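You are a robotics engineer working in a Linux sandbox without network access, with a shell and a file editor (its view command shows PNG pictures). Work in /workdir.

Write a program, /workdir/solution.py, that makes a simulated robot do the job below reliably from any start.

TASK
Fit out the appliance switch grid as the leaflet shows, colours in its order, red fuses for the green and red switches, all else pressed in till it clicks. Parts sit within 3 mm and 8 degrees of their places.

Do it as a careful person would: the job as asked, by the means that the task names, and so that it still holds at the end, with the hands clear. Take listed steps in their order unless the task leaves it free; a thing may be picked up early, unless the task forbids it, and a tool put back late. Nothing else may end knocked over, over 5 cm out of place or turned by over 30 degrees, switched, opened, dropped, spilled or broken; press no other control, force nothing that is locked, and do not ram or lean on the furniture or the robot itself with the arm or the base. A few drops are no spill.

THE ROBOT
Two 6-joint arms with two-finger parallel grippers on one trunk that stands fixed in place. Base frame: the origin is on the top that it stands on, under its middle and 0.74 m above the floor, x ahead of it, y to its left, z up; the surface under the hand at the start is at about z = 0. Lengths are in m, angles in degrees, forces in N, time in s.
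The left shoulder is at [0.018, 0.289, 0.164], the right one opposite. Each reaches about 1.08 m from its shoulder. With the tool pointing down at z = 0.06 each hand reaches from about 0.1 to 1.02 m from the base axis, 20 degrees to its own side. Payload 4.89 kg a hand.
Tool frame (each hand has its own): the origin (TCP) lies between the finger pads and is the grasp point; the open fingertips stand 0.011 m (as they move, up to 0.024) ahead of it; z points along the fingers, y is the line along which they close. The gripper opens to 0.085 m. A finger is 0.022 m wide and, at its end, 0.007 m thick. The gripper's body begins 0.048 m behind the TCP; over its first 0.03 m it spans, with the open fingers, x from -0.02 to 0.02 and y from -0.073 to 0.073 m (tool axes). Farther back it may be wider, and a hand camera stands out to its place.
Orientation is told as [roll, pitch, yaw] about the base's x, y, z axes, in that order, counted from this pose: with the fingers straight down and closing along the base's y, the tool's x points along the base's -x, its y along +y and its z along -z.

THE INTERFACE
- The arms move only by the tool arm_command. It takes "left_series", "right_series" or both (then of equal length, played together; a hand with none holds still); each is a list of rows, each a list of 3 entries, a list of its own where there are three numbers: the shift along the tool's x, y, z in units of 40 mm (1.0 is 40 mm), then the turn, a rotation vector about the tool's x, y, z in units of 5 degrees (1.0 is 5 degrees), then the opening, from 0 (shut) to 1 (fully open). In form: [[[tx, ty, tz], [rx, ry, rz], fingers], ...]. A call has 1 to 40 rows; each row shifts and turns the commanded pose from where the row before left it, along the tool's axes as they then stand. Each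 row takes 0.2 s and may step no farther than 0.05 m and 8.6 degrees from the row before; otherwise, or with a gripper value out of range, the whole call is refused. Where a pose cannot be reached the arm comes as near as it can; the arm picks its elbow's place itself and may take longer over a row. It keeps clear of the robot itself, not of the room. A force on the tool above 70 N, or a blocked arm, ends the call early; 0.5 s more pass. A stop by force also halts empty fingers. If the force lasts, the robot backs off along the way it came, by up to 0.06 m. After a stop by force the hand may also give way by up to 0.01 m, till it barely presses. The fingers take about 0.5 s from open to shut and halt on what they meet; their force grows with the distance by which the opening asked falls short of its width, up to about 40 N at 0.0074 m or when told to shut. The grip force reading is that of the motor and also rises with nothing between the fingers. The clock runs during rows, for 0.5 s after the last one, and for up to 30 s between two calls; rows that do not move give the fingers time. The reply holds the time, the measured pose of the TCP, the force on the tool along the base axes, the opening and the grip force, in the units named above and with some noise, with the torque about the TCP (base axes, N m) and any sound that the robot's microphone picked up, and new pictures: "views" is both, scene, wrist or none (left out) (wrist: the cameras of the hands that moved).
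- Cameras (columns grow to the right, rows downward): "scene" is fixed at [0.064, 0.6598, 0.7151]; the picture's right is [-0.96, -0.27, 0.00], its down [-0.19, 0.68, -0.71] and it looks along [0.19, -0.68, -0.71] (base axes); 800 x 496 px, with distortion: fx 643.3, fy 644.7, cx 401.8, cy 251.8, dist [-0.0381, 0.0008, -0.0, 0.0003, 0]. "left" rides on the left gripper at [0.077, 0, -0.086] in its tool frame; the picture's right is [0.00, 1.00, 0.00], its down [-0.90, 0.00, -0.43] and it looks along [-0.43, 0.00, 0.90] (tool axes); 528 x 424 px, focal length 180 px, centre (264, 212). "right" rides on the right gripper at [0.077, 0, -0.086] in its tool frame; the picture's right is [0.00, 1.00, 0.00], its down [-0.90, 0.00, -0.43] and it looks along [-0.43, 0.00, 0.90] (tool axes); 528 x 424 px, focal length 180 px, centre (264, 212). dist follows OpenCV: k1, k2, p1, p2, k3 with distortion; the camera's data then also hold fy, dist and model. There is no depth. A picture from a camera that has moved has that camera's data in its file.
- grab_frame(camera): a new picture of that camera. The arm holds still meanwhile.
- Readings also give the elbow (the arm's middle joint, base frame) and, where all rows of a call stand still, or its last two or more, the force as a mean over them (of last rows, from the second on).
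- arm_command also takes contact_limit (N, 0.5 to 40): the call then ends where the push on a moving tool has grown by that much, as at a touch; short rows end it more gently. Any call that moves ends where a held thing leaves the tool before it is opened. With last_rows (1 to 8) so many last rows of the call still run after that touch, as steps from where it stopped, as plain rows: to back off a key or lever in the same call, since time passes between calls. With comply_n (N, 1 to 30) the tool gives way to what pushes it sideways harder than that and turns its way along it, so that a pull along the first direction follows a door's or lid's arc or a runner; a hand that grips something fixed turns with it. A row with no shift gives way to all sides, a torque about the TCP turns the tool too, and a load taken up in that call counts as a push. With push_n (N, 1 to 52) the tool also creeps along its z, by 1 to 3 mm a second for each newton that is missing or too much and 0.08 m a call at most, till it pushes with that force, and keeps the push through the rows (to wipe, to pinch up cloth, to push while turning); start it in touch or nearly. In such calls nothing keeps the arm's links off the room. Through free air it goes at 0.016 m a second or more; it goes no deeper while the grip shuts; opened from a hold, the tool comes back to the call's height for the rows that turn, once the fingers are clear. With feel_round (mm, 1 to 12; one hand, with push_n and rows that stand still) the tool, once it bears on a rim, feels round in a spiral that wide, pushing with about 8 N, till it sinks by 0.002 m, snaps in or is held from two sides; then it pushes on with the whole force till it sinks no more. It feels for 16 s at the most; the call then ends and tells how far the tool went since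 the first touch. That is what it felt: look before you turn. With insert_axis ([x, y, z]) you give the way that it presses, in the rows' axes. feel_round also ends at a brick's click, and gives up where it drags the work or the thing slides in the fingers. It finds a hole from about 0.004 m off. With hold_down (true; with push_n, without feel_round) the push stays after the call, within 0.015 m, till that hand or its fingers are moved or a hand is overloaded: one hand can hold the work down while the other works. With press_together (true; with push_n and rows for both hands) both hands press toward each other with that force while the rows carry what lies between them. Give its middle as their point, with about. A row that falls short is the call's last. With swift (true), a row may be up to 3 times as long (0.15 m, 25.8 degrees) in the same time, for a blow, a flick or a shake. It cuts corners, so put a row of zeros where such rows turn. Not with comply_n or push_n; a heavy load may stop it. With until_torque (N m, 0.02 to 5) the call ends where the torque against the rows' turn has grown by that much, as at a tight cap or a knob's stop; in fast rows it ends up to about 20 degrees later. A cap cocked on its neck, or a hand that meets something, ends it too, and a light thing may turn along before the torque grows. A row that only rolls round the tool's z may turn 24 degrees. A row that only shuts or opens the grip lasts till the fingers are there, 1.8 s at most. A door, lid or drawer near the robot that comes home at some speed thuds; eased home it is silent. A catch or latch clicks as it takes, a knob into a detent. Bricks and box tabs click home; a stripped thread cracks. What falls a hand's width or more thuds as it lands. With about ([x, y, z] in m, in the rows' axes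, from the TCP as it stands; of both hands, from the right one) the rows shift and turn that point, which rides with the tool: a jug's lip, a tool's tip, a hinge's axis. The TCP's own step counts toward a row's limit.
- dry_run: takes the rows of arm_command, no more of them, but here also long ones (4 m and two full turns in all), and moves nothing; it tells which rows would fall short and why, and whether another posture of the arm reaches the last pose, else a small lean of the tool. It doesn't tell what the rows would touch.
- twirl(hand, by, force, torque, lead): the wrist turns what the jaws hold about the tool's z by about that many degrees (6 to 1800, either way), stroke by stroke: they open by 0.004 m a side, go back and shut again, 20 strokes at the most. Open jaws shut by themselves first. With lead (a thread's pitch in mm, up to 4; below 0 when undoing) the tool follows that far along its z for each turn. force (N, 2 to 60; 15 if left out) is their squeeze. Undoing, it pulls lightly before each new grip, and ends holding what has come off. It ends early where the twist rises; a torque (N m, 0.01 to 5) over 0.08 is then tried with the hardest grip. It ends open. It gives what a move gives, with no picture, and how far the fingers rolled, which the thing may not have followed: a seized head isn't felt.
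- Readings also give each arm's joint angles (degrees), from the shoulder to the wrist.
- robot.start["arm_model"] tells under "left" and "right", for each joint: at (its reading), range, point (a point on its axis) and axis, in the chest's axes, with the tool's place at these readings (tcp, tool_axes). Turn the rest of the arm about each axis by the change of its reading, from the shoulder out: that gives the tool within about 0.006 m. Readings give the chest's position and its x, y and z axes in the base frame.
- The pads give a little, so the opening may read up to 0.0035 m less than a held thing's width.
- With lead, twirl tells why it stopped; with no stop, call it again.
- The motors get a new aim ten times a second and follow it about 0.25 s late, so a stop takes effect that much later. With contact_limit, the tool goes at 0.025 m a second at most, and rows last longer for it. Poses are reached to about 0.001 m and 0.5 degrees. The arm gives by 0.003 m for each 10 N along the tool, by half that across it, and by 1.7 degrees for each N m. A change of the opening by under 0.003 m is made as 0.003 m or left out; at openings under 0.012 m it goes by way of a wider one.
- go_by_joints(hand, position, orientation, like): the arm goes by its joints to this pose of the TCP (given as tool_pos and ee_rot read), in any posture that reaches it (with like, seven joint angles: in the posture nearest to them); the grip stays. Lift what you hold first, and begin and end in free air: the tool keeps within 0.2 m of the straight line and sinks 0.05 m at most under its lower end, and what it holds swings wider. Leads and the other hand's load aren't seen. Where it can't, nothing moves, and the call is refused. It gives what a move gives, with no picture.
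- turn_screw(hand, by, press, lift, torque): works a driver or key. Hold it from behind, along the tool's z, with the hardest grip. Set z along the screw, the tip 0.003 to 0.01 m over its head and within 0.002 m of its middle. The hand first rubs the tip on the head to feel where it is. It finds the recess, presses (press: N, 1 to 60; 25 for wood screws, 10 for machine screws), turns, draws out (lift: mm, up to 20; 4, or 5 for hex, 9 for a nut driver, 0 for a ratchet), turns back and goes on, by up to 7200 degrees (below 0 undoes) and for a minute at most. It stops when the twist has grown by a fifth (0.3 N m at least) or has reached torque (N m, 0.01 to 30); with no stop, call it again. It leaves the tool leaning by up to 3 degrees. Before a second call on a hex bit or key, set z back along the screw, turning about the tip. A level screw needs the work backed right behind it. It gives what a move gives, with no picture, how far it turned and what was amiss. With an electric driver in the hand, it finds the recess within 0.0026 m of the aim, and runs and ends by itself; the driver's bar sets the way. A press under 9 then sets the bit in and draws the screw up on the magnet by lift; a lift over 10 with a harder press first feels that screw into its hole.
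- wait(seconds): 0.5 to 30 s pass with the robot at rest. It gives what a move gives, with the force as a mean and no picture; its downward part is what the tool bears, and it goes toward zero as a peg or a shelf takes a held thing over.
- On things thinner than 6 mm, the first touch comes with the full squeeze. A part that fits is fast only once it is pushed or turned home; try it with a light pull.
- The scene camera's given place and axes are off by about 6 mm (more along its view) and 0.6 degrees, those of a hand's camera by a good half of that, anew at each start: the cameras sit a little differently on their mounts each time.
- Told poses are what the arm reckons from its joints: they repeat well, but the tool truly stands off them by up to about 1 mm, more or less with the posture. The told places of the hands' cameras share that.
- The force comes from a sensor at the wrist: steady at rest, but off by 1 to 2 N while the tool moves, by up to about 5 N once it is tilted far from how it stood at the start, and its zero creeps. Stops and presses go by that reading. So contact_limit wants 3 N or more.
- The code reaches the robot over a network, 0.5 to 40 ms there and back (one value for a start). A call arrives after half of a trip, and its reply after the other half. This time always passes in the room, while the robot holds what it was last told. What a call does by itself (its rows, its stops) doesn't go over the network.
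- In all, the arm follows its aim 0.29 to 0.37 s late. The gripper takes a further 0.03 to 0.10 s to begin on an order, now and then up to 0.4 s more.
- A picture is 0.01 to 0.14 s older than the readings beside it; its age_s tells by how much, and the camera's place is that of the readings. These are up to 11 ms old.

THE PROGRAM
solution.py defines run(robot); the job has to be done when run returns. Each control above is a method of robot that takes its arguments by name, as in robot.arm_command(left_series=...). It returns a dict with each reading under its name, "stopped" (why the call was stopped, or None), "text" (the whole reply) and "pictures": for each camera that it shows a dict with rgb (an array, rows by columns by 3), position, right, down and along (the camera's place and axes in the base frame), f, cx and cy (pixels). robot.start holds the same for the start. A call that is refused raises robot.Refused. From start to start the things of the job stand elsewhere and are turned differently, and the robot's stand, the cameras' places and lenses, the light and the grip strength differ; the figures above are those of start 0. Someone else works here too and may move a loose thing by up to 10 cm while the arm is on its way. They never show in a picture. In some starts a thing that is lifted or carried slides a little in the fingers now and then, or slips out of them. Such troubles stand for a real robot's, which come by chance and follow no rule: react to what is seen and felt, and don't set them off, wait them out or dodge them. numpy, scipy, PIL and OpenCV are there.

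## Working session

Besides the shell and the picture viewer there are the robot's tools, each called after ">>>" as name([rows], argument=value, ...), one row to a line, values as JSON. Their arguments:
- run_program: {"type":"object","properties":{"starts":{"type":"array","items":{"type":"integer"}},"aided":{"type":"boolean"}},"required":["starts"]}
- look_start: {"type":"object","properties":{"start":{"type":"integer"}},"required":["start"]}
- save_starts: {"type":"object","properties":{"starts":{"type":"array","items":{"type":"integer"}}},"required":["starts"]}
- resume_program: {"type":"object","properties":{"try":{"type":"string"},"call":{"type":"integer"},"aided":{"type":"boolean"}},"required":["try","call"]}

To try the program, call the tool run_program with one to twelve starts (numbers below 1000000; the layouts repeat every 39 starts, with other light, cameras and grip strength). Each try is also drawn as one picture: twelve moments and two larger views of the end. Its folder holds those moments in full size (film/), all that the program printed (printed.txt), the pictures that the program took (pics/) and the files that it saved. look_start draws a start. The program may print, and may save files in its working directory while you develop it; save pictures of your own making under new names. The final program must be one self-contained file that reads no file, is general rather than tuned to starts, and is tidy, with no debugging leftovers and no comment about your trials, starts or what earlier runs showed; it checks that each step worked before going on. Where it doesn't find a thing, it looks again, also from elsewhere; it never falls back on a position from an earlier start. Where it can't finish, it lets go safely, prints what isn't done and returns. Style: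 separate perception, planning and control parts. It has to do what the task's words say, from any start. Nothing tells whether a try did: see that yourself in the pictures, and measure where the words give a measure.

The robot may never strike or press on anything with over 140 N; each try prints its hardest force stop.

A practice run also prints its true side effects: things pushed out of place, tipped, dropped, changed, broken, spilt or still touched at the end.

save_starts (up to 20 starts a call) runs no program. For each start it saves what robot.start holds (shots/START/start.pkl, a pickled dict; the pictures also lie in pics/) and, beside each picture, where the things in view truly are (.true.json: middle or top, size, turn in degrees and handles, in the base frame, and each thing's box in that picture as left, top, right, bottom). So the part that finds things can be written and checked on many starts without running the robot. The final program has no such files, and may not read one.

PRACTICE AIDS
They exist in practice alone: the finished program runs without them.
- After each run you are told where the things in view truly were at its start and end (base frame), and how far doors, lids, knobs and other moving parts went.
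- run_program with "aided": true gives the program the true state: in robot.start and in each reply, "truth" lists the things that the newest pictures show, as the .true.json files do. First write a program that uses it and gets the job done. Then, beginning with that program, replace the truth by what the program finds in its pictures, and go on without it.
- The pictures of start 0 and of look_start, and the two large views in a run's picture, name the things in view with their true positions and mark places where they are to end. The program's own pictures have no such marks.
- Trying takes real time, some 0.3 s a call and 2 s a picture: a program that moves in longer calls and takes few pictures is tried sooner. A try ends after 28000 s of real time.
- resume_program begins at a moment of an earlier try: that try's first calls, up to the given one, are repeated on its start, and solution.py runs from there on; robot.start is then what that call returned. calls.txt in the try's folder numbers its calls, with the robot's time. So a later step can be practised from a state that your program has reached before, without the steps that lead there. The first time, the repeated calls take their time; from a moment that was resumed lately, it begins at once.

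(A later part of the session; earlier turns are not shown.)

```bash
cd /workdir; cat src/c_solids.py src/c_z_kit.py src/c_zz_kinds.py
```

```text
# ----------------------------------------------------------------------------
# Shapes: things are put together from convex solids, measured in millimetres
# ----------------------------------------------------------------------------

GROUND, DARK, HOLE, WHITE, METAL, WOOD, BRASS, SLEEVE, BROWN, BLUE, GREEN, YELLOW, RED = range(13)
COLOUR_NAMES = {BLUE: "blue", GREEN: "green", YELLOW: "yellow", RED: "red", BROWN: "brown"}


@dataclass
class Solid:
    """What lies between two polygons. A round solid has no edges between its sides."""
    rims: np.ndarray
    material: int
    round: bool = False

    def moved(self, T):
        return Solid(apply(T, self.rims), self.material, self.round)

    def planes(self):
        """Outward normal and offset of each side, of the bottom and of the top."""
        lower, upper = self.rims
        sides = unit(np.cross(np.roll(lower, -1, axis=0) - lower, upper - lower))
        up = unit(np.cross(lower[1] - lower[0], lower[2] - lower[1]))
        normals = np.vstack([sides, -up, up])
        return np.column_stack([normals, -dot(normals, np.vstack([lower, lower[0], upper[0]]))])

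    def edges(self):
        """The ends of each edge, the two faces that meet there, and whether they meet smoothly."""
        count = len(self.rims[0])
        for side in range(count):
            yield self.rims[:, side], (side, (side - 1) % count), self.round
            for level in (0, 1):
                yield self.rims[level, [side, (side + 1) % count]], (side, count + level), False


def loft(lower, upper, heights, material, round=False):
    rims = [np.column_stack([outline, np.full(len(outline), z)]) for outline, z in zip((lower, upper), heights)]
    return Solid(np.array(rims) * MM, material, round)


def block(xs, ys, zs, material, chamfer=0.0):
    """A block from ranges; a single number is a width about zero. The chamfer narrows its foot."""
    (x0, x1), (y0, y1) = (sorted(span) if np.ndim(span) else (-span / 2, span / 2) for span in (xs, ys))
    upper = np.array([(x0, y0), (x1, y0), (x1, y1), (x0, y1)], float)
    return loft(upper - chamfer * np.sign(upper - upper.mean(axis=0)), upper, zs, material)


def cylinder(diameter, zs, material, sides=16):
    angles = np.linspace(0, 2 * math.pi, sides, endpoint=False)
    outline = np.column_stack([np.cos(angles), np.sin(angles)]) * diameter / (1 + math.cos(math.pi / sides))
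    return loft(outline, outline, zs, material, round=True)


def moved(solids, T):
    return [solid.moved(T) for solid in solids]


def bounds(solids):
    """The pose and the half sizes of the upright block that holds the solids."""
    corners = np.vstack([solid.rims.reshape(-1, 3) for solid in solids])
    return pose((corners.min(axis=0) + corners.max(axis=0)) / 2), np.ptp(corners, axis=0) / 2


class Shape:
    """Solids made ready for casting rays, with points spread along their edges."""

    def __init__(self, solids, spacing=2.5 * MM):
        self.solids = solids
        planes = [solid.planes() for solid in solids]
        counts = [len(own) for own in planes]
        self.planes, self.first_plane = np.float32(np.vstack(planes)), np.cumsum([0] + counts[:-1])
        for index, (solid, own) in enumerate(zip(solids, planes)):
            own[:-2 * solid.round] = index + 2
        materials = np.repeat([solid.material for solid in solids], counts)
        surfaces = np.column_stack([np.round(np.vstack(planes), 5) + 0.0, materials])
        self.surfaces = np.append(np.unique(surfaces, axis=0, return_inverse=True)[1], -1)
        self.materials = np.append(materials, GROUND)
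        samples = []
        for solid, first in zip(solids, self.first_plane):
            for (start, end), faces, smooth in solid.edges():
                count = math.ceil(np.linalg.norm(end - start) / spacing)
                step = (end - start) / count
                samples += [(start + (k + 0.5) * step, step, first + faces, smooth) for k in range(count)]
        self.points, self.steps, self.faces, self.smooth = map(np.array, zip(*samples))

    def cast(self, origins, rays):
        """How many ray lengths away the shape is met, and on which plane; -1 where it is missed."""
        origins, rays = np.float32(origins).T, np.float32(rays).T
        depth, plane = np.full(rays.shape[1], np.inf, np.float32), np.full(rays.shape[1], -1)
        for first, planes in zip(self.first_plane, np.split(self.planes, self.first_plane[1:])):
            slopes = planes[:, :3] @ rays + np.float32(1e-12)
            crossings = (planes[:, :3] @ origins + planes[:, 3:]) / -slopes
            beyond = np.copysign(np.float32(np.inf), slopes)
            entries = np.minimum(crossings, -beyond)
            entry, leave = entries.max(axis=0), np.maximum(crossings, -beyond).min(axis=0)
            hit = np.flatnonzero((entry > 0) & (entry <= leave) & (entry < depth))
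            depth[hit], plane[hit] = entry[hit], first + entries[:, hit].argmax(axis=0)
        return depth, plane
# ----------------------------------------------------------------------------
# The kit. Each part is modelled about its middle, turned as it sits in the box
# ----------------------------------------------------------------------------

SIGNS = (-1, 1)
COLUMNS = (42, 14, -14, -42)
SWITCH_ROW, FUSE_ROW = -48, 48
RACK_HOLES = (-125, -167, -209, -251)
BOARD_TOP, DECK, RIM = 12, 48, 51


def lowered(solids, by):
    return moved(solids, pose(-by * MM * Z))


def module_solids(head):
    body = [block(32, 23.2, (0, 3), DARK, chamfer=1.5), block(32, 23.2, (3, 24), DARK)]
    return body + [block(40, 26, (24, 26.8), head), block(30, 21.6, (26.8, 38), head)]


def switch_solids(colour):
    roof = np.array([(-12, 38), (12, 38), (12, 42.4), (0, 44), (-12, 42.4)])
    rocker = loft(roof, roof, (-8.7, 8.7), colour).moved(pose(rotation=turn(X, 90)))
    return lowered(module_solids(WHITE) + [rocker], 22)


def holder_solids():
    screws = [cylinder(5.5, (-16.2, 16.2), BRASS, 6).moved(pose((0, side * 5 * MM, 11 * MM), turn(Y, 90)))
              for side in SIGNS]
    return lowered(module_solids(DARK) + screws + [cylinder(7.8, (38, 38.1), HOLE, 10)], 19)


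def plate_solids():
    borders = [73] + [column + side * 11.5 for column in COLUMNS for side in (1, -1)] + [-73]
    return ([block(58.2, span, (-5, 5), WHITE) for span in zip(borders[::2], borders[1::2])]
            + [block((side * 15.5, side * 29.1), 146, (-5, 5), WHITE) for side in SIGNS])


def fuse_solids():
    return [cylinder(6.3, (-6, 6), SLEEVE, 10)] + [cylinder(6.3, span, METAL, 10) for span in ((-12.4, -6), (6, 12.4))]


def cap_solids():
    return [cylinder(15.8, (-8.7, 8.7), DARK), cylinder(8, (-8.8, -8.7), HOLE, 10)]


def strip_solids(colours):
    solids = [block(14, 112, (-5, 13), WHITE), block(7, 90, (-13, -5), WHITE)]
    for column, colour in zip(COLUMNS, colours):
        span = (column - 12, column + 12)
        solids += [block((-6.1, -0.5), span, (13, 13.1), colour), block((-7.1, -7), span, (5.2, 12.1), colour)]
    return solids


def box_solids():
    """The box, about the point on the table under its middle."""
    solids = [block(156, 146, (BOARD_TOP, DECK), METAL), block(42.7, 146, (DECK, RIM), METAL),
              block(10, 92, (RIM, RIM + 0.1), HOLE), block((-16, -9), (47, 63), (RIM, RIM + 0.1), RED)]
    for side in SIGNS:
        solids += [block(156, (side * 69.5, side * 73), (DECK, RIM), METAL),
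                   block((side * 74.5, side * 78), 146, (DECK, RIM), METAL)]
    return solids + [block((row - 16.7, row + 16.7), (column - 12.2, column + 12.2), (DECK, DECK + 0.1), HOLE)
                     for row in (SWITCH_ROW, FUSE_ROW) for column in COLUMNS]


def board_solids():
    """The board that holds the box: the fuse rack, corner stops, the strip's cradle and the plates' battens."""
    solids = [block((-90, 170), 560, (0, BOARD_TOP), WOOD), block((-65, -35), (-266, -110), (BOARD_TOP, 22), WOOD)]
    for a, b in itertools.product(SIGNS, SIGNS):
        solids += [block((a * 79, a * 87), (b * 44, b * 81.5), (BOARD_TOP, 26), WOOD),
                   block((a * 49, a * 79), (b * 73.5, b * 81.5), (BOARD_TOP, 26), WOOD),
                   block((130 + a * 5, 130 + a * 13), (b * 23, b * 37), (BOARD_TOP, 21), WOOD),
                   block((98, 142), (a * 200 + b * 59, a * 200 + b * 67), (BOARD_TOP, 19), WOOD)]
    return solids + [block((-53.5, -46.5), (y - 3.5, y + 3.5), (22, 22.1), HOLE) for y in RACK_HOLES]


CARD = pose(MM * Z, turn(Y, -62))
CARD_SIZE = (300, 420)


def leaflet_solids():
    """The leaflet's card, about the middle of its foot, leaning away along x."""
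    return moved([block((0, CARD_SIZE[0]), CARD_SIZE[1], (-1, 0), WHITE)], CARD)


def finger_solids(gap):
    """The last part of both fingers, in the tool's frame."""
    inner, tip = gap / MM / 2, fingertip(gap) / MM
    return [block(22, (side * inner, side * (inner + thick)), (tip - 50, tip - back), DARK)
            for side in SIGNS for thick, back in ((7, 0), (12, 18))]
# ----------------------------------------------------------------------------
# The kit: how each kind of part is found, held and fitted
# ----------------------------------------------------------------------------

HALF_FINGER = 11
HALF_TURNS = pose(rotation=np.array([np.eye(3), turn(Z, 180)]))
ALL_TURNS = pose(rotation=np.array([turn(Z, angle) for angle in range(0, 360, 15)]))
FLIPS = pose(rotation=np.array([np.eye(3), turn(X, 180), turn(Y, 180), turn(Z, 180)]))


@dataclass(eq=False)
class Grip:
    """The tool's pose in a part's frame, the width between the fingers, and how well the grip serves."""
    pose: np.ndarray
    width: float
    merit: float = 0.0


def grips(width, closing, approach, tips, merits):
    """The grips, with the camera on either side, that put the middle of the fingertips at these places."""
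    places = np.array(tips) * MM - approach * fingertip(width * MM)
    axes = [np.column_stack([np.cross(across, approach), across, approach]) for across in (closing, -closing)]
    return [Grip(T, width * MM, merit) for own in axes for T, merit in zip(pose(places, own), merits)]


def top_grips(width, level, merit=34, closing=X, shifts=(0,)):
    """Grips from above with the fingertips at this level."""
    return grips(width, closing, -Z, [(0, shift, level) for shift in shifts], merit - np.abs(shifts) / 8)


def patch(*spans):
    """Points spread over a block, given by ranges; a single number is a width about zero."""
    ranges = [span if np.ndim(span) else (-span / 2, span / 2) for span in spans]
    return grid(*(np.linspace(a, b, 1 + math.ceil(abs(b - a) / 1.5)) for a, b in ranges)).reshape(-1, 3)


def under_fingers(points, tips, approach, sideways, margin):
    """For each place of the fingertips, which points lie between the fingers, grown by a margin."""
    return ((points @ approach < (tips @ approach)[:, None] + margin)
            & (np.abs(points @ sideways - (tips @ sideways)[:, None]) < HALF_FINGER + margin))


def face_grips(width, closing, face, spare=None, rib=None):
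    """All fair ways to pinch two faces that lie this far apart, given by the points midway between them.

    spare: points that a grip has to leave free for a handover; rib: points that stand out of the faces."""
    result, middle, full = [], face.mean(axis=0), min(len(face), 160)
    for angle in range(0, 360, 15):
        approach = turn(closing, angle) @ np.roll(closing, 1)
        sideways = np.cross(closing, approach)
        deep, wide = (np.ptp(face @ axis) / 2 for axis in (approach, sideways))
        shifts = np.arange(0, wide + 7, 3)
        steps = grid(np.arange(2 - deep, min(deep + 5, 30 - deep), 2.5), np.union1d(shifts, -shifts)).reshape(-1, 2)
        tips = middle + steps @ [approach, sideways]
        covered = functools.partial(under_fingers, tips=tips, approach=approach, sideways=sideways)
        firm, safe = (np.minimum(covered(face, margin=margin).sum(axis=1) / full, 1) for margin in (-1.5, -3.5))
        merits = 5 * np.sqrt(firm) + 3 * np.sqrt(safe) - np.linalg.norm(tips, axis=1) / 12
        if spare is not None:
            merits += 14 * ~covered(spare, margin=1.5).any(axis=1)
        fair = firm > 0.2 if rib is None else (firm > 0.2) & ~covered(rib, margin=1.5).any(axis=1)
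        result += grips(width, closing, approach, tips[fair], merits[fair])
    return result


@dataclass(eq=False)
class Handling:
    """fitting: the grips by which the part goes in; lifting: further grips that will get it off the table;
    engage: how far above its seat the part first meets a rim; push: the force to seat it through the grip;
    press: the opening and the level at which fingertips press it till it clicks, if it clicks."""
    fitting: list
    lifting: list
    symmetries: np.ndarray
    engage: float
    push: float
    press: tuple = None


def module_handling(foot):
    body, flange, head, above = (np.add(span, foot) for span in ((3, 24), (24, 26.8), (26.8, 38), (24, 60)))
    lifting = (face_grips(32, X, patch(0, 23.2, body), patch(0, 26, above), patch(0, 26, flange))
               + face_grips(23.2, Y, patch(32, 0, body), patch(44, 0, above), patch(40, 0, flange))
               + face_grips(30, X, patch(0, 21.6, head), rib=patch(0, 26, flange))
               + face_grips(21.6, Y, patch(30, 0, head), rib=patch(40, 0, flange)))
    fitting = top_grips(30, foot + 28.7) + top_grips(21.6, foot + 28.7, 24, Y)
    return Handling(fitting, lifting, HALF_TURNS, 24 * MM, 45, (33 * MM, (foot + 26.8) * MM))


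SWITCH_HANDLING, HOLDER_HANDLING = module_handling(-22), module_handling(-19)
PLATE_HANDLING = Handling(top_grips(58.2, -2.5, shifts=(0, 20, -20, 40, -40)),
                          face_grips(58.2, X, patch(0, 146, 10)) + face_grips(10, Z, patch((16, 29), 146, 0)),
                          FLIPS, 11 * MM, 12, (38 * MM, 5 * MM))
FUSE_HANDLING = Handling(top_grips(6.3, 4), face_grips(6.3, X, patch(0, 0, 24.8), patch(0, 22, (3, 35))),
                         np.vstack([ALL_TURNS, ALL_TURNS @ FLIPS[1]]), 11 * MM, 5)
CAP_HANDLING = Handling(top_grips(15.8, -2) + top_grips(15.8, 1.4, 30),
                        face_grips(15.8, X, patch(0, 0, 17.4), patch(0, 26, (0.5, 35)))
                        + face_grips(17.4, Z, patch(11, 11, 0)),
                        ALL_TURNS, 14 * MM, 28, (0.0, 8.7 * MM))
STRIP_HANDLING = Handling(top_grips(14, 5, shifts=(0, 10, -10, 20, -20, 30, -30)),
                          face_grips(14, X, patch(0, 112, (-5, 13)), patch(0, 14, 60))
                          + face_grips(26, Z, patch(7, 90, 0), patch(60, 14, 0))
                          + [grip for side in SIGNS for grip in face_grips(
                              18, Z, patch(14, (side * 45, side * 56), (4, 4)), patch(60, 14, 0), patch(7, 90, 0))],
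                          HALF_TURNS[:1], 8 * MM, 28, (0.0, 13 * MM))


@dataclass(eq=False)
class Kind:
    """tilts, spins: the ways the part may lie; mark: a spot inside it of its telling material;
    reach: how far from a promising place that spot may be; homes: its places on the board at the outset;
    family: the colours that such parts come in; clarity: how well its edges show."""
    name: str
    solids: list
    handling: Handling
    tilts: tuple
    spins: tuple
    material: int
    reach: float
    mark: tuple = (0, 0, 0)
    homes: tuple = ()
    family: tuple = ()
    clarity: float = 1.0

    def __post_init__(self):
        plain = [solid for solid in self.solids if solid.material not in (HOLE, BRASS)]
        self.shape, self.rough = Shape(self.solids), Shape(plain, 7 * MM)
        self.half = bounds(self.solids)[1]
        self.blocks = [block for block in (bounds([solid]) for solid in plain) if block[1].min() > 0.5 * MM]
        self.radius = np.linalg.norm(self.half)
        self.mark = np.array(self.mark) * MM
        corners = [solid.rims.reshape(-1, 3) for solid in plain]
        self.skin = np.unique(np.vstack(corners + [Shape(plain, 14 * MM).points]).round(4), axis=0)
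        spans = [np.linspace(3 * MM - half, half - 3 * MM, 2 + int(half / (11 * MM))) for half in self.half]
        self.balls = grid(*spans, [4 * MM]).reshape(-1, 4)
        yaws = np.linspace(0, 360, max(18, round(self.radius / 0.0014)), endpoint=False)
        self.rotations = np.array([turn(Z, yaw) @ turn(Y, tilt) @ turn(Z, spin) for tilt in self.tilts
                                   for spin in (self.spins if tilt % 180 else [0]) for yaw in yaws])


SWITCH_COLOURS = (BLUE, GREEN, YELLOW, RED)
MODULE_LIES = dict(tilts=(0, 30, 62, 86, 110, 145, 180), spins=np.arange(0, 180, 22.5), reach=12 * MM)
SWITCHES = {colour: Kind(COLOUR_NAMES[colour] + " switch", switch_solids(colour), SWITCH_HANDLING,
                         material=colour, mark=(0, 0, 19), family=SWITCH_COLOURS, **MODULE_LIES)
            for colour in SWITCH_COLOURS}
HOLDER = Kind("fuse holder", holder_solids(), HOLDER_HANDLING, material=DARK, **MODULE_LIES)
PLATE = Kind("cover plate", plate_solids(), PLATE_HANDLING, (0,), (0,), WHITE, 75 * MM,
             homes=((120, -200, 24), (120, 200, 24)))
FUSES = {colour: Kind(COLOUR_NAMES[colour] + " fuse", fuse_solids(), FUSE_HANDLING, (0, 60, 90), (0,), colour, 8 * MM,
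                      homes=tuple((-50, y, 24.5) for y in RACK_HOLES), family=(RED, BROWN), clarity=0.7)
         for colour in (RED, BROWN)}
CAP = Kind("fuse cap", cap_solids(), CAP_HANDLING, (0, 50, 90, 130, 180), (0,), DARK, 10 * MM)


def strip_kind(colours):
    return Kind("name strip", strip_solids(colours), STRIP_HANDLING, (0, 90, 180), (0, 180), WHITE, 52 * MM,
                mark=(0, 0, 4), homes=((130, 0, 25),))


@dataclass(eq=False)
class Slot:
    """A place in the box, as the pose of the seated part in the board's frame."""
    kind: Kind
    seat: np.ndarray
    done: bool = False
    attempts: int = 0


def leaflet_steps(order):
    """The slots of each step in the leaflet, for this order of colours from left to right."""
    def row(kinds, x, z):
        return [Slot(kind, pose(np.array([x, y, z]) * MM)) for kind, y in zip(kinds, COLUMNS)]

    fuses = [FUSES[RED if colour in (GREEN, RED) else BROWN] for colour in order]
    return [row([SWITCHES[colour] for colour in order], SWITCH_ROW, 46),
            row([HOLDER] * 4, FUSE_ROW, 43),
            [Slot(PLATE, pose(np.array([x, 0, RIM + 5]) * MM)) for x in (SWITCH_ROW, FUSE_ROW)],
            row(fuses, FUSE_ROW, 63.5),
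            row([CAP] * 4, FUSE_ROW, 71),
            [Slot(strip_kind(order), pose((RIM + 5) * MM * Z))]]
```

```bash
cd /workdir; cat src/e_h_parts.py src/e_i_world.py
```

```text
# ----------------------------------------------------------------------------
# Perception: the loose parts
# ----------------------------------------------------------------------------

LOOSE = np.array([4 * MM] * 3 + [15.0] * 3)
SNUG = np.array([0.3 * MM] * 3 + [0.7] * 3)
SLIDING = np.array([1.5 * MM, 0, 3 * MM, 0, 6.0, 0])
CONVINCING, DOUBTFUL = 0.36, 0.26


class Surroundings:
    """What is known to be there: it bears the parts, and may hide them."""
    STEP, CORNER = 2 * MM, np.array([-0.2, -1.0])

    def __init__(self, solids):
        self.solids = solids
        heights = np.zeros((1000, 600), np.float32)
        for solid in sorted(solids, key=lambda solid: solid.rims[..., 2].max()):
            outline = np.int32(16 * (solid.rims.reshape(-1, 3)[:, :2] - self.CORNER) / self.STEP)
            top = BOARD_TOP * MM if solid.material == HOLE else solid.rims[..., 2].max()
            cv2.fillConvexPoly(heights, cv2.convexHull(outline), float(top), shift=4)
        self.heights = cv2.erode(heights, np.ones((3, 3)))

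    def floor(self, points):
        return sample(self.heights, (points[..., :2] - self.CORNER) / self.STEP)

    def dropped(self, kind, rotations, places):
        """The heights at which the part comes to rest, for each rotation at each of its places."""
        skins = np.float32(kind.skin @ np.swapaxes(rotations, 1, 2))
        return np.array([(self.floor(own[:, None] + skin) - skin[:, 2]).max(axis=1)
                         for own, skin in zip(np.float32(places), skins)])

    def cover(self, spot):
        near = [solid for solid in self.solids if np.all(solid.rims.min(axis=(0, 1)) < spot + 0.13)
                and np.all(solid.rims.max(axis=(0, 1)) > spot - 0.13)]
        return Shape(near or self.solids[:1], 1.0)


def best_views(views, spot, size, cover, count):
    """The views that show a spot largest and whole, from unlike directions."""
    around = spot + size * grid([-1, 0, 1], [-1, 0, 1], [0]).reshape(-1, 3)
    rays = np.array([spot - view.eye for view in views])
    shown = [(view.sees(around) & (cover.cast(view.eye[None], around - view.eye)[0] > 0.9)).mean() for view in views]
    merits, chosen = np.square(shown) * np.clip(-unit(rays)[:, 2], 0, 0.7) / dot(rays, rays), []
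    while len(chosen) < count and merits.max() > 0.5:
        best = merits.argmax()
        chosen.append(views[best])
        merits = merits * np.clip(np.linalg.norm(unit(rays) - unit(rays[best]), axis=1) / 0.6, 0.4, 1)
        merits[best] = 0
    return chosen


def fullest_colour(views, points):
    """The colour that the views show at these points, with most weight on where it is fullest."""
    logs = np.log(np.vstack([view.colours(points) + 8 for view in views]))
    return np.exp(np.average(logs, axis=0, weights=logs.var(axis=1) + 1e-9)) - 8


def hollowness(kind, views, poses):
    """For each pose: above zero if the part's hole looks darker than its rim, below zero if it does not."""
    evidence, seen = np.zeros((2, len(poses)))
    for hole in (solid.rims[0] for solid in kind.solids if solid.material == HOLE):
        middle = hole.mean(axis=0)
        rings = [apply(poses, middle + scale * (hole - middle)) for scale in (0.3, 1.45)]
        for view in views:
            facing = dot(unit(view.eye - rings[0][:, 0]), poses[:, :3, 2]) * np.sign(middle[2])
            weights = np.maximum(facing, 0) ** 2 * view.sees(rings[1]).all(axis=1)
            inner, rim = (np.percentile(view.colours(ring).mean(axis=2), 40, axis=1) + 8 for ring in rings)
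            evidence += weights * np.clip(np.log(rim / inner) - 0.25, -0.25, 0.5)
            seen += weights
    return evidence / np.maximum(seen, 0.6)


def polish(kind, views, poses, cover, hold=firmness(LOOSE), expected=None, favour=0.0):
    """Fits the part from each of these poses, with some favour for the first.

    Returns the best fit and the share of it that the views bear out."""
    poses = refine(kind.shape, views, poses, hold, cover=cover, expected=expected)
    found, due = support(kind.shape, views, poses, cover)
    shares = found / (0.8 * due + 0.2 * due.max() + 10) / kind.clarity
    best = (shares + 0.3 * hollowness(kind, views, poses) + favour * (np.arange(len(poses)) == 0)).argmax()
    return poses[best], shares[best]


def has_colour(kind, views, T):
    """Whether the part at this pose is not of another colour than its kind."""
    if kind.material not in kind.family:
        return True
    colour = fullest_colour(views, apply(T, kind.mark + np.outer([-2.5, 0, 2.5], MM * Z)))
    return kind.family[likeness(colour, list(kind.family)).argmax()] == kind.material


def locate(kind, views, spot, reach, around):
    """The best pose, however the part may lie, with its mark within reach of a spot; and its share."""
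    cover = around.cover(spot)
    views = best_views(views, spot, 0.7 * kind.radius, cover, 6)
    if not views:
        return pose(spot), 0.0
    step = np.clip(kind.radius / 8, 2 * MM, 4 * MM)
    offsets = grid(*[np.arange(-round(reach / step), round(reach / step) + 1) * step] * 2, [0.0]).reshape(-1, 3)
    places = spot + offsets[np.linalg.norm(offsets, axis=1) < reach + step / 2] - (kind.rotations @ kind.mark)[:, None]
    places[..., 2] = around.dropped(kind, kind.rotations, places)
    scores = sweep(kind.rough, views[:3], kind.rotations, places, step / (3 * MM))
    turns = np.argsort(-scores.max(axis=1))[:12]
    starts = pose(places[turns, scores[turns].argmax(axis=1)], kind.rotations[turns])
    T, share = polish(kind, views, polish(kind, views, starts, cover)[0] @ FLIPS, cover)
    return settled(kind, T, around), share * has_colour(kind, views, T)


def confirm(kind, views, poses, around, freedom, by_colour=False):
    """The part's pose near the best of these expected ones, and its share."""
    spot = poses[0, :3, 3]
    cover = around.cover(spot)
    views = best_views(views, spot, 0.7 * kind.radius, cover, 6)
    if not views:
        return poses[0], 0.0
    T, share = polish(kind, views, poses, cover, firmness(freedom))
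    return settled(kind, T, around), share * (not by_colour or has_colour(kind, views, T))


def settled(kind, T, around):
    """The pose of a round part, whose tilt is hard to see, as it would rest if it is nearly upright or flat."""
    axis = T[:3, 2]
    level = Z * np.sign(axis[2]) if abs(axis[2]) > 0.7 else unit(axis * (1, 1, 0))
    if not kind.solids[0].round or axis @ level < math.cos(math.radians(10)):
        return T
    T = pose(T[:3, 3], Rotation.from_rotvec(np.cross(axis, level)).as_matrix() @ T[:3, :3])
    rise = around.dropped(kind, T[None, :3, :3], T[None, None, :3, 3])[0, 0] - T[2, 3]
    return shifted(T, rise * Z) if abs(rise) < 3 * MM else T


def fit_held(kind, views, expected, tool, fingers, doubt):
    """The pose of a part between the fingers of this tool, and its share.

    It is taken to be within doubt of the expected pose, unless the views show clearly that it has slid."""
    views, cover, axes = [view.bared() for view in views], Shape(fingers, 1.0), tool[:3, :3]
    firm, slack, slides = firmness(doubt, axes), firmness(doubt + SLIDING, axes), np.arange(-10, 11, 1.5) * MM
    offsets = grid(slides, [0.0], slides).reshape(-1, 3)
    rotations = np.array([turn(axes[:, 1], angle) @ expected[:3, :3] for angle in range(-32, 33, 8)])
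    places = expected[:3, 3] + offsets @ axes.T
    scores = sweep(kind.shape, views, rotations, places, 1.0)
    scores -= np.abs(scores).max() * 10 * np.linalg.norm(offsets, axis=1)
    turns = np.argsort(-scores.max(axis=1))[:4]
    starts = np.vstack([expected[None], pose(places[scores[turns].argmax(axis=1)], rotations[turns])])
    slid, slid_share = polish(kind, views, starts, cover, slack, expected, favour=0.03)
    stayed, stayed_share = polish(kind, views, expected[None], cover, firm)
    T = slid if slid_share > 1.08 * stayed_share + 0.02 else stayed
    T, share = polish(kind, views, T @ FLIPS, cover, firm / 0.3 ** 2, favour=0.07)
    return most_like(T @ kind.handling.symmetries, expected), share


def corner_layer(view, blur):
    """High where clear edges of unlike directions lie close together."""
    edges = view.layer(edge_layer, 0)
    edges = edges * np.linalg.norm(edges, axis=2, keepdims=True) ** 2
    return blurred(np.linalg.norm(edges, axis=2), blur) - np.linalg.norm(blurred(edges, blur), axis=2)


def promise_map(kind, views, places, around):
    """For a grid of places, how much the views show the kind's telling material there, with corners about it."""
    best, ground, core = 0, around.floor(places), kind.half.min()
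    for height in np.linspace(core, kind.half[2] + kind.mark[2], 3):
        points, sums = places + (ground + height)[..., None] * Z, np.zeros((3, *ground.shape))
        for view in views:
            rays = points - view.eye
            weights = view.sees(points) * (unit(rays)[..., 2] < -0.6) * (0.04 / dot(rays, rays)) ** 2
            seen = points[weights > 0]
            corners = sample(view.layer(corner_layer, 5 + 4 * (core > 10 * MM)), view.project(seen))
            cues = [likeness(view.colours(seen), kind.material), np.sqrt(np.abs(corners)), np.ones(len(seen))]
            sums[:, weights > 0] += weights[weights > 0] * cues
        tone, corners = (blurred(total / (sums[2] + 0.02), core / (7 * MM)) for total in sums[:2])
        best = np.maximum(best, tone ** 2 * corners)
    return best * np.where(best == ndimage.maximum_filter(best, 5), 1, 0.4)


def footprint(kind, T, points, margin):
    """Whether points lie within the part's outline, as seen from above."""
    outline = cv2.convexHull(np.float32(apply(T, kind.skin)[:, :2]))[:, 0]
    outward = unit(np.roll(outline, -1, axis=0) - outline) @ [[0, -1], [1, 0]]
    return (points[..., :2] @ outward.T - dot(outline, outward)).max(axis=-1) < margin


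def search(kind, count, views, places, allowed, around, tries):
    """Looks for so many parts of a kind at the allowed places of a grid. Returns their poses and shares."""
    promise, finds = promise_map(kind, views, places, around) * allowed, []
    for _ in range(tries):
        if promise.max() < 0.002 or sum(share > CONVINCING for _, share in finds) == count:
            break
        spot = places[np.unravel_index(promise.argmax(), promise.shape)]
        promise[np.linalg.norm(places - spot, axis=-1) < 0.9 * kind.reach] = 0
        T, share = locate(kind, views, spot + (around.floor(spot) + kind.half[2]) * Z, kind.reach, around)
        if share > 0.7 * DOUBTFUL and np.linalg.norm((apply(T, kind.mark) - spot)[:2]) > 0.7 * kind.reach:
            T, share = max((T, share), locate(kind, views, apply(T, kind.mark), kind.reach, around),
                           key=lambda find: find[1])
        rivals = [footprint(kind, other, T[:3, 3], kind.half.min() / 2) for other, _ in finds]
        free = allowed.flat[np.linalg.norm((places - T[:3, 3])[..., :2], axis=-1).argmin()]
        if free and share > max([DOUBTFUL] + [find[1] for find, rival in zip(finds, rivals) if rival]):
            finds = [find for find, rival in zip(finds, rivals) if not rival] + [(T, share)]
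            promise[footprint(kind, T, places, 2 * MM) & (share > CONVINCING)] = 0
    return sorted(finds, key=lambda find: -find[1])[:count]
# ----------------------------------------------------------------------------
# Perception: all that is known of the table
# ----------------------------------------------------------------------------

BOARD_SOLIDS = box_solids() + board_solids()
BOARD_BLOCKS = [bounds([solid]) for solid in BOARD_SOLIDS if solid.material in (METAL, WOOD)]
FIRM_SOLIDS = box_solids() + board_solids()[:2]
LEAFLET_BLOCK = (CARD @ pose((0.15, 0, -0.05)), np.array([0.155, 0.215, 0.055]))
BOARD_PLAY = np.array([2 * MM, 2 * MM, 0.6 * MM, 0.15, 0.15, 1.0])
LOW_AIR = (pose((0.4, 0, 0.025)), np.array([0.3, 0.6, 0.025]))


@dataclass(eq=False)
class Part:
    """A part that is not yet fitted; if it is lost, pose tells where it was last."""
    kind: Kind
    pose: np.ndarray = None
    failed_grips: list = field(default_factory=list)
    failed_presses: int = 0
    losses: int = 0
    sought: bool = False


class World:
    def __init__(self, board, leaflet, cloth):
        self.board, self.leaflet, self.cloth = board, leaflet, cloth
        self.board_share = 1.0
        self.slots, self.loose, self.lost = [], [], []

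    def expect(self, slots):
        self.slots, self.lost = slots, [Part(slot.kind) for slot in slots]

    def lose(self, part):
        self.take(part)
        self.lost.append(part)
        part.losses, part.sought = part.losses + 1, False

    def take(self, part):
        self.loose = [other for other in self.loose if other is not part]

    def things(self, without=None):
        """The kind and the pose of each part that is fitted or lies about."""
        return ([(slot.kind, self.board @ slot.seat) for slot in self.slots if slot.done]
                + [(part.kind, part.pose) for part in self.loose if part is not without])

    def stands_in(self, slot, part):
        """Whether the part is in the slot, so that at most a press is wanting."""
        handling = slot.kind.handling
        if part.kind is not slot.kind or part.failed_presses > 1:
            return False
        seat = most_like(self.board @ slot.seat @ handling.symmetries, part.pose)
        rise = np.clip((part.pose - seat)[2, 3], 0, (handling.engage - 3 * MM) * (handling.press is not None))
        return near(part.pose, shifted(seat, rise * Z), 2.8 * MM, 12)

    def around(self, without=None):
        return Surroundings(moved(BOARD_SOLIDS, self.board)
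                            + [solid for kind, T in self.things(without) for solid in moved(kind.solids, T)])

    def obstacles(self, without=None):
        groups = [(BOARD_BLOCKS, self.board), ([LEAFLET_BLOCK], self.leaflet)]
        groups += [(kind.blocks, T) for kind, T in self.things(without)]
        return Obstacles([(T @ place, half) for blocks, T in groups for place, half in blocks], self.cloth)

    def airspace(self):
        """Obstacles for moving about: these also keep the hands above any part that is not known."""
        obstacles = self.obstacles()
        high = obstacles.poses[:, 2, 3] + obstacles.spans[:, 2] > 2 * LOW_AIR[1][2]
        return Obstacles([LOW_AIR, *zip(obstacles.poses[high], obstacles.halves[high])], self.cloth)

    def region(self, margin=0.0):
        """Two corners of the part of the table where the parts may lie."""
        x, y = self.board[:2, 3]
        return np.array([max(x - 0.19 - margin, 0.03), y - 0.39 - margin]), \
            np.array([self.leaflet[0, 3] + 0.01 + margin / 2, y + 0.39 + margin])

    def follow_board(self, views, hiding):
        """The board's pose as these views show it past the hiding solids, or None; it creeps when it is pressed."""
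        fitted = [solid for slot in self.slots if slot.done for solid in moved(slot.kind.solids, slot.seat)]
        shape, cover = Shape(FIRM_SOLIDS + fitted, 4 * MM), Shape(hiding, 1.0) if hiding else None
        T = refine(shape, views, self.board[None], firmness(BOARD_PLAY), cover=cover)
        found, due = support(shape, views, T, cover, toned=False)
        self.board_share = found[0] / (due[0] + 50)
        if self.board_share < DOUBTFUL:
            return None
        self.board = levelled(T[0])
        return T[0]

    def open_places(self, kind, places, on_box):
        """At which places of a grid a part of this kind can lie, as far as is known."""
        voxels = np.moveaxis((places + 0.02 * Z - np.array(VOLUME)[:, 0]) / VOXEL, -1, 0)
        free = ndimage.map_coordinates(self.cloth, voxels, order=1, mode="nearest") > 8 * MM
        card = apply(inverse(self.leaflet), places)
        free &= (card[..., 0] < 0) | (np.abs(card[..., 1]) > CARD_SIZE[1] * MM / 2)
        for side in SIDES:
            free &= np.linalg.norm((places - SHOULDER * MIRROR[side])[..., :2], axis=-1) > 0.1
        if not on_box:
            free &= np.abs(apply(inverse(self.board), places)).max(axis=-1) > 0.078
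        for part in self.loose:
            free &= ~footprint(part.kind, part.pose, places, 2 * MM + 0.5 * kind.half.min() * (not kind.mark.any()))
        return free

    def update(self, views, low, high, on_box):
        """Checks the loose parts between two corners against fresh views, and seeks the lost ones there."""
        for part in [part for part in self.loose if np.all((part.pose[:2, 3] > low) & (part.pose[:2, 3] < high))]:
            T, share = confirm(part.kind, views, part.pose[None], self.around(part), LOOSE)
            part.pose = T if share > CONVINCING else part.pose
            if share <= CONVINCING:
                self.lose(part)
        places = grid(*(np.arange(a, b, 3 * MM) for a, b in zip(low, high)), [0.0])[:, :, 0]
        for part in list(self.lost):
            self._seek_at_homes(part.kind, views)
        for kind in sorted(dict.fromkeys(part.kind for part in self.lost), key=search_rank):
            count = sum(part.kind is kind for part in self.lost)
            free = self.open_places(kind, places, on_box)
            for T, _ in search(kind, count, views, places, free, self.around(), 10 + 3 * count):
                self._take_in(kind, T)

    def _seek_at_homes(self, kind, views):
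        for home in (self.board @ pose(np.array(home) * MM) for home in kind.homes):
            if all(np.linalg.norm((part.pose - home)[:3, 3]) > 0.01 for part in self.loose):
                T, share = confirm(kind, views, home @ HALF_TURNS, self.around(), SNUG, by_colour=True)
                if share > (DOUBTFUL if kind.family else CONVINCING):
                    return self._take_in(kind, T)

    def _take_in(self, kind, T):
        part = next(part for part in self.lost if part.kind is kind)
        part.pose = T
        self.lost.remove(part)
        self.loose.append(part)


def search_rank(kind):
    """Large parts are sought first, so that none of their features is taken for a small one; the strip, last."""
    return kind.handling is STRIP_HANDLING, -kind.radius
```

```bash
cd /workdir; cat src/f_space.py src/g_a_looks.py
```

```text
# ----------------------------------------------------------------------------
# Planning: free space and routes through it
# ----------------------------------------------------------------------------

FAR = 0.04
LINK_SLACK = 0.012
BODY_SLACK = 0.035
TRAVEL_ROOM = 0.014
JOINT_WEIGHTS = np.array([1.0, 1.0, 1.0, 0.6, 0.6, 0.3])


class Obstacles:
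    """The table, the cloth on it and a set of blocks, each given by its pose and its half sizes."""

    def __init__(self, blocks, cloth=None):
        self.cloth = cloth
        self.poses = np.array([block[0] for block in blocks]).reshape(-1, 4, 4)
        self.halves = np.array([block[1] for block in blocks]).reshape(-1, 3)
        self.spans = np.einsum("nij,nj->ni", np.abs(self.poses[:, :3, :3]), self.halves)

    def distance(self, centres, radii):
        """For each set of balls in centres, its least distance to anything, up to FAR."""
        points = centres.reshape(-1, 3)
        reach = np.broadcast_to(radii, centres.shape[:-1]).ravel()
        least = np.minimum(points[:, 2] - reach, FAR)
        if self.cloth is not None:
            voxels = (points - np.array(VOLUME)[:, 0]).T / VOXEL
            least = np.minimum(least, ndimage.map_coordinates(self.cloth, voxels, order=1, mode="nearest") - reach)
        order = np.argsort(points[:, 2] - reach)
        ordered, ordered_reach = points[order], reach[order]
        heights = ordered[:, 2] - ordered_reach
        for T, half, span in zip(self.poses, self.halves, self.spans):
            count = np.searchsorted(heights, T[2, 3] + span[2] + FAR)
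            slack = ordered_reach[:count] + FAR
            near = np.flatnonzero((np.abs(ordered[:count, 1] - T[1, 3]) < span[1] + slack)
                                  & (np.abs(ordered[:count, 0] - T[0, 3]) < span[0] + slack))
            if len(near):
                out = np.abs((ordered[near] - T[:3, 3]) @ T[:3, :3]) - half
                gap = np.linalg.norm(np.maximum(out, 0), axis=1) + np.minimum(out.max(axis=1), 0)
                least[order[near]] = np.minimum(least[order[near]], gap - ordered_reach[near])
        return least.reshape(centres.shape[:-1]).min(axis=-1)


def ball_distance(centres, radii, others, other_radii):
    """For each set of balls in centres, its least distance to the other set, or to its own one of the others."""
    squares = (dot(centres, centres)[..., None] + dot(others, others)[..., None, :]
               - 2 * centres @ np.swapaxes(others, -1, -2))
    return ((np.sqrt(np.maximum(squares, 0)) - other_radii).min(axis=-1) - radii).min(axis=-1)


class Space:
    """The room that one arm has among the obstacles, the robot's body and the other arm."""

    def __init__(self, side, hand, obstacles, other_joints, other_hand):
        self.side, self.hand, self.obstacles = side, hand, obstacles
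        other_tool, other_links = forward(other_side(side), other_joints)
        self.body = np.vstack([MAST, np.column_stack([other_links[0], LINK_RADII])])
        self.other_hand = placed(other_tool[0], other_hand)

    def room(self, joints, meeting=False):
        """The least clearance of the arm in each posture; negative where it may not go.

        At a meeting, the other hand does not count."""
        joints = np.atleast_2d(joints)
        rooms = np.full(len(joints), -1.0)
        usable = comfortable(joints)
        if not usable.any():
            return rooms
        tools, links = forward(self.side, joints[usable])
        hand, radii = apply(tools, self.hand[:, :3]), self.hand[:, 3]

        def part(first, last):
            chosen = (LINK_OF_BALL >= first) & (LINK_OF_BALL <= last)
            return links[:, chosen], LINK_RADII[chosen]

        body, other_hand = ((balls[:, :3], balls[:, 3]) for balls in (self.body, self.other_hand))
        robot = np.min([ball_distance(hand, radii, *part(PEDESTAL, FOREARM_LINK)), ball_distance(hand, radii, *body),
                        ball_distance(*part(FOREARM_LINK + 1, FLANGE), *part(PEDESTAL, UPPER_LINK)),
                        ball_distance(*part(UPPER_LINK - 1, FLANGE), *body),
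                        ball_distance(*part(UPPER_LINK - 1, FLANGE), *other_hand)], axis=0)
        rooms[usable] = np.min([self.obstacles.distance(hand, radii), ball_distance(hand, radii, *other_hand) + meeting,
                                self.obstacles.distance(*part(UPPER_LINK, FLANGE)) - LINK_SLACK,
                                4 * (robot - BODY_SLACK)], axis=0)
        return rooms

    def line_room(self, start, end):
        """The least clearance on the straight way between two tool poses."""
        length, angle = difference(start, end)
        joints = joints_for(self.side, blend(start, end, max(1, math.ceil(length / 0.006), math.ceil(angle / 4))))
        return self.room(joints).min() if np.all(np.abs(np.diff(joints, axis=0)) < 20) else -1.0

    def route(self, start, goal, random):
        """Postures that lead from start to goal by straight moves of the joints, or None."""
        end_rooms = self.room([start, goal])
        nodes = [start, goal]
        for tries in (0, 25, 70, 150):
            nodes += self._waypoints(start, goal, tries, random)
            postures = np.array(nodes)
            costs = cdist(postures * JOINT_WEIGHTS, postures * JOINT_WEIGHTS) + 12
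            for _ in range(1 + tries // 2):
                previous = dijkstra(costs, indices=1, return_predecessors=True)[1]
                path = [0]
                while path[-1] > 1 or len(path) == 1:
                    path.append(previous[path[-1]])
                if path[-1] < 0:
                    break
                blocked = [(a, b) for a, b in zip(path, path[1:]) if not self._passable(postures, a, b, end_rooms)]
                if not blocked:
                    return postures[path[1:]]
                for a, b in blocked:
                    costs[a, b] = costs[b, a] = 0
        return None

    def _passable(self, postures, a, b, end_rooms):
        change = np.abs((postures[b] - postures[a]) * JOINT_WEIGHTS).max()
        share = np.linspace(0, 1, math.ceil(change / 1.2) + 2)
        needed = np.full(len(share), TRAVEL_ROOM)
        for node, away in ((a, share), (b, 1 - share)):
            if node < 2:
                needed = np.minimum(needed, max(end_rooms[node], -0.02) + (away * change - 1) * MM)
                needed[away * change < 3 * (end_rooms[node] < 0)] = -np.inf
        joints = postures[a] + share[:, None] * (postures[b] - postures[a])
        return all(np.all(self.room(joints[first::4]) >= needed[first::4]) for first in (2, 0, 1, 3))

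    def _waypoints(self, start, goal, count, random):
        if count == 0:
            return []
        ends = forward(self.side, [start, goal])[0]
        raised = np.concatenate([shifted(ends, Z * rise) for rise in (0.04, 0.09, 0.2)])
        spread = random.normal(size=(count, 6)) * random.uniform(3, 10 + count / 3, (count, 1))
        joints = np.vstack([joints_for(self.side, raised), PARKED,
                            start + random.random((count, 1)) * (goal - start) + spread])
        return list(joints[self.room(joints) > TRAVEL_ROOM])


# ----------------------------------------------------------------------------
# Planning: where to look from
# ----------------------------------------------------------------------------

LOOK_ROOM = 0.012
OVERVIEWS = (((0.45, 0.52, 0.32), 0), ((0.33, 0.32, 0.32), 0), ((0.5, 0.22, 0.32), 0), ((0.33, 0.08, 0.32), 0),
             ((0.36, 0.0, 0.32), -22))


def free_space(side, obstacles, hand):
    return Space(side, hand, obstacles, PARKED, hand_balls(85))


def overview_stations(shift):
    """High postures, clear of anything on the table, that show all of it between them."""
    return [(side, joints_for(side, pose((place + shift) * MIRROR[side], tool_axes(0, pitch)))[0])
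            for side in SIDES for place, pitch in OVERVIEWS]


def tools_at(eyes, yaws, pitches):
    """All tool poses with these turns that put the camera at one of these places."""
    axes = np.array([tool_axes(yaw, pitch) for yaw in yaws for pitch in pitches])
    tools = np.tile(np.eye(4), (len(eyes), len(axes), 1, 1))
    tools[..., :3, :3], tools[..., :3, 3] = axes, eyes[:, None] - axes @ CAMERA_PLACE
    return tools.reshape(-1, 4, 4)


def sight(tools, targets):
    """How well the camera shows each target from each tool pose, and along which direction."""
    cameras = tools @ CAMERA_MOUNT
    rays = targets - cameras[:, None, :3, 3]
    local = rays @ cameras[:, :3, :3]
    across, down = (local[..., axis] / np.maximum(local[..., 2], 1e-4) for axis in (0, 1))
    framed = (np.abs(across) < 1.2) & (down > -0.95) & (down < 0.03)
    steep = -unit(rays)[..., 2] > 0.6
    return framed * steep * np.minimum(0.2 / np.linalg.norm(rays, axis=-1), 1.25) ** 2, unit(rays)


def choose_stations(spaces, tools, targets, count, known=(), cover=None):
    """Picks postures till each target is shown about count times, from unlike directions.

    spaces: the free space of each arm that may look; known: tool poses from which it is shown already."""
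    options = [(side, joints_for(side, tools)) for side in spaces]
    usable = np.array([comfortable(joints) for _, joints in options])
    quality, directions = sight(tools, targets)
    novelty, wanted = np.ones_like(quality), np.full(len(targets), float(count))

    def note(tool):
        shown, along = (values[0] for values in sight(tool[None], targets))
        wanted[:] -= np.minimum(1.5 * shown, 1)
        np.minimum(novelty, np.where(shown > 0.4, np.linalg.norm(directions - along, axis=-1) / 0.7, 1), out=novelty)

    for tool in known:
        note(tool)
    stations = []
    for _ in range(400):
        gains = (quality * novelty) @ np.clip(wanted, 0, 2) * usable.any(axis=0)
        best = gains.argmax()
        if gains[best] < 0.2 + 0.02 * len(targets):
            break
        if cover is not None:
            eye = apply(tools[best], CAMERA_PLACE)
            hidden = (cover.cast(eye[None], targets - eye)[0] < 1) & (quality[best] > 0)
            if hidden.any():
                quality[best, hidden] = 0
                continue
        able = [(side, joints[best]) for (side, joints), reaches in zip(options, usable[:, best])
                if reaches and spaces[side].room(joints[best])[0] > LOOK_ROOM]
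        usable[:, best] = False
        if able:
            stations.append(min(able, key=lambda station: np.abs(station[1] - PARKED) @ JOINT_WEIGHTS))
            note(tools[best])
    return stations


def survey_stations(spaces, low, high, count=4, known=()):
    """Low postures that show the table between two corners from several sides."""
    targets = grid(*(np.arange(a, b, 0.035) for a, b in zip(low, high)), [0.02]).reshape(-1, 3)
    eyes = grid(*(np.arange(a - 0.04, b + 0.05, 0.045) for a, b in zip(low, high)), [0.205]).reshape(-1, 3)
    return choose_stations(spaces, tools_at(eyes, range(0, 360, 45), [0]), targets, count, known)


def calibration_stations(space, board):
    """Postures that show the box with the hand turned all ways."""
    stations = []
    for yaw in range(0, 360, 72):
        tools = [pose(board[:3, 3] + (0, 0, height) + ahead * turn(Z, yaw + more) @ X, tool_axes(yaw + more))
                 for height in (0.16, 0.2) for more in (0, 18, -18, 36) for ahead in (0.04, 0.07)]
        joints = joints_for(space.side, tools)
        stations += [(space.side, posture) for posture in joints[space.room(joints) > LOOK_ROOM][:1]]
    return stations
```

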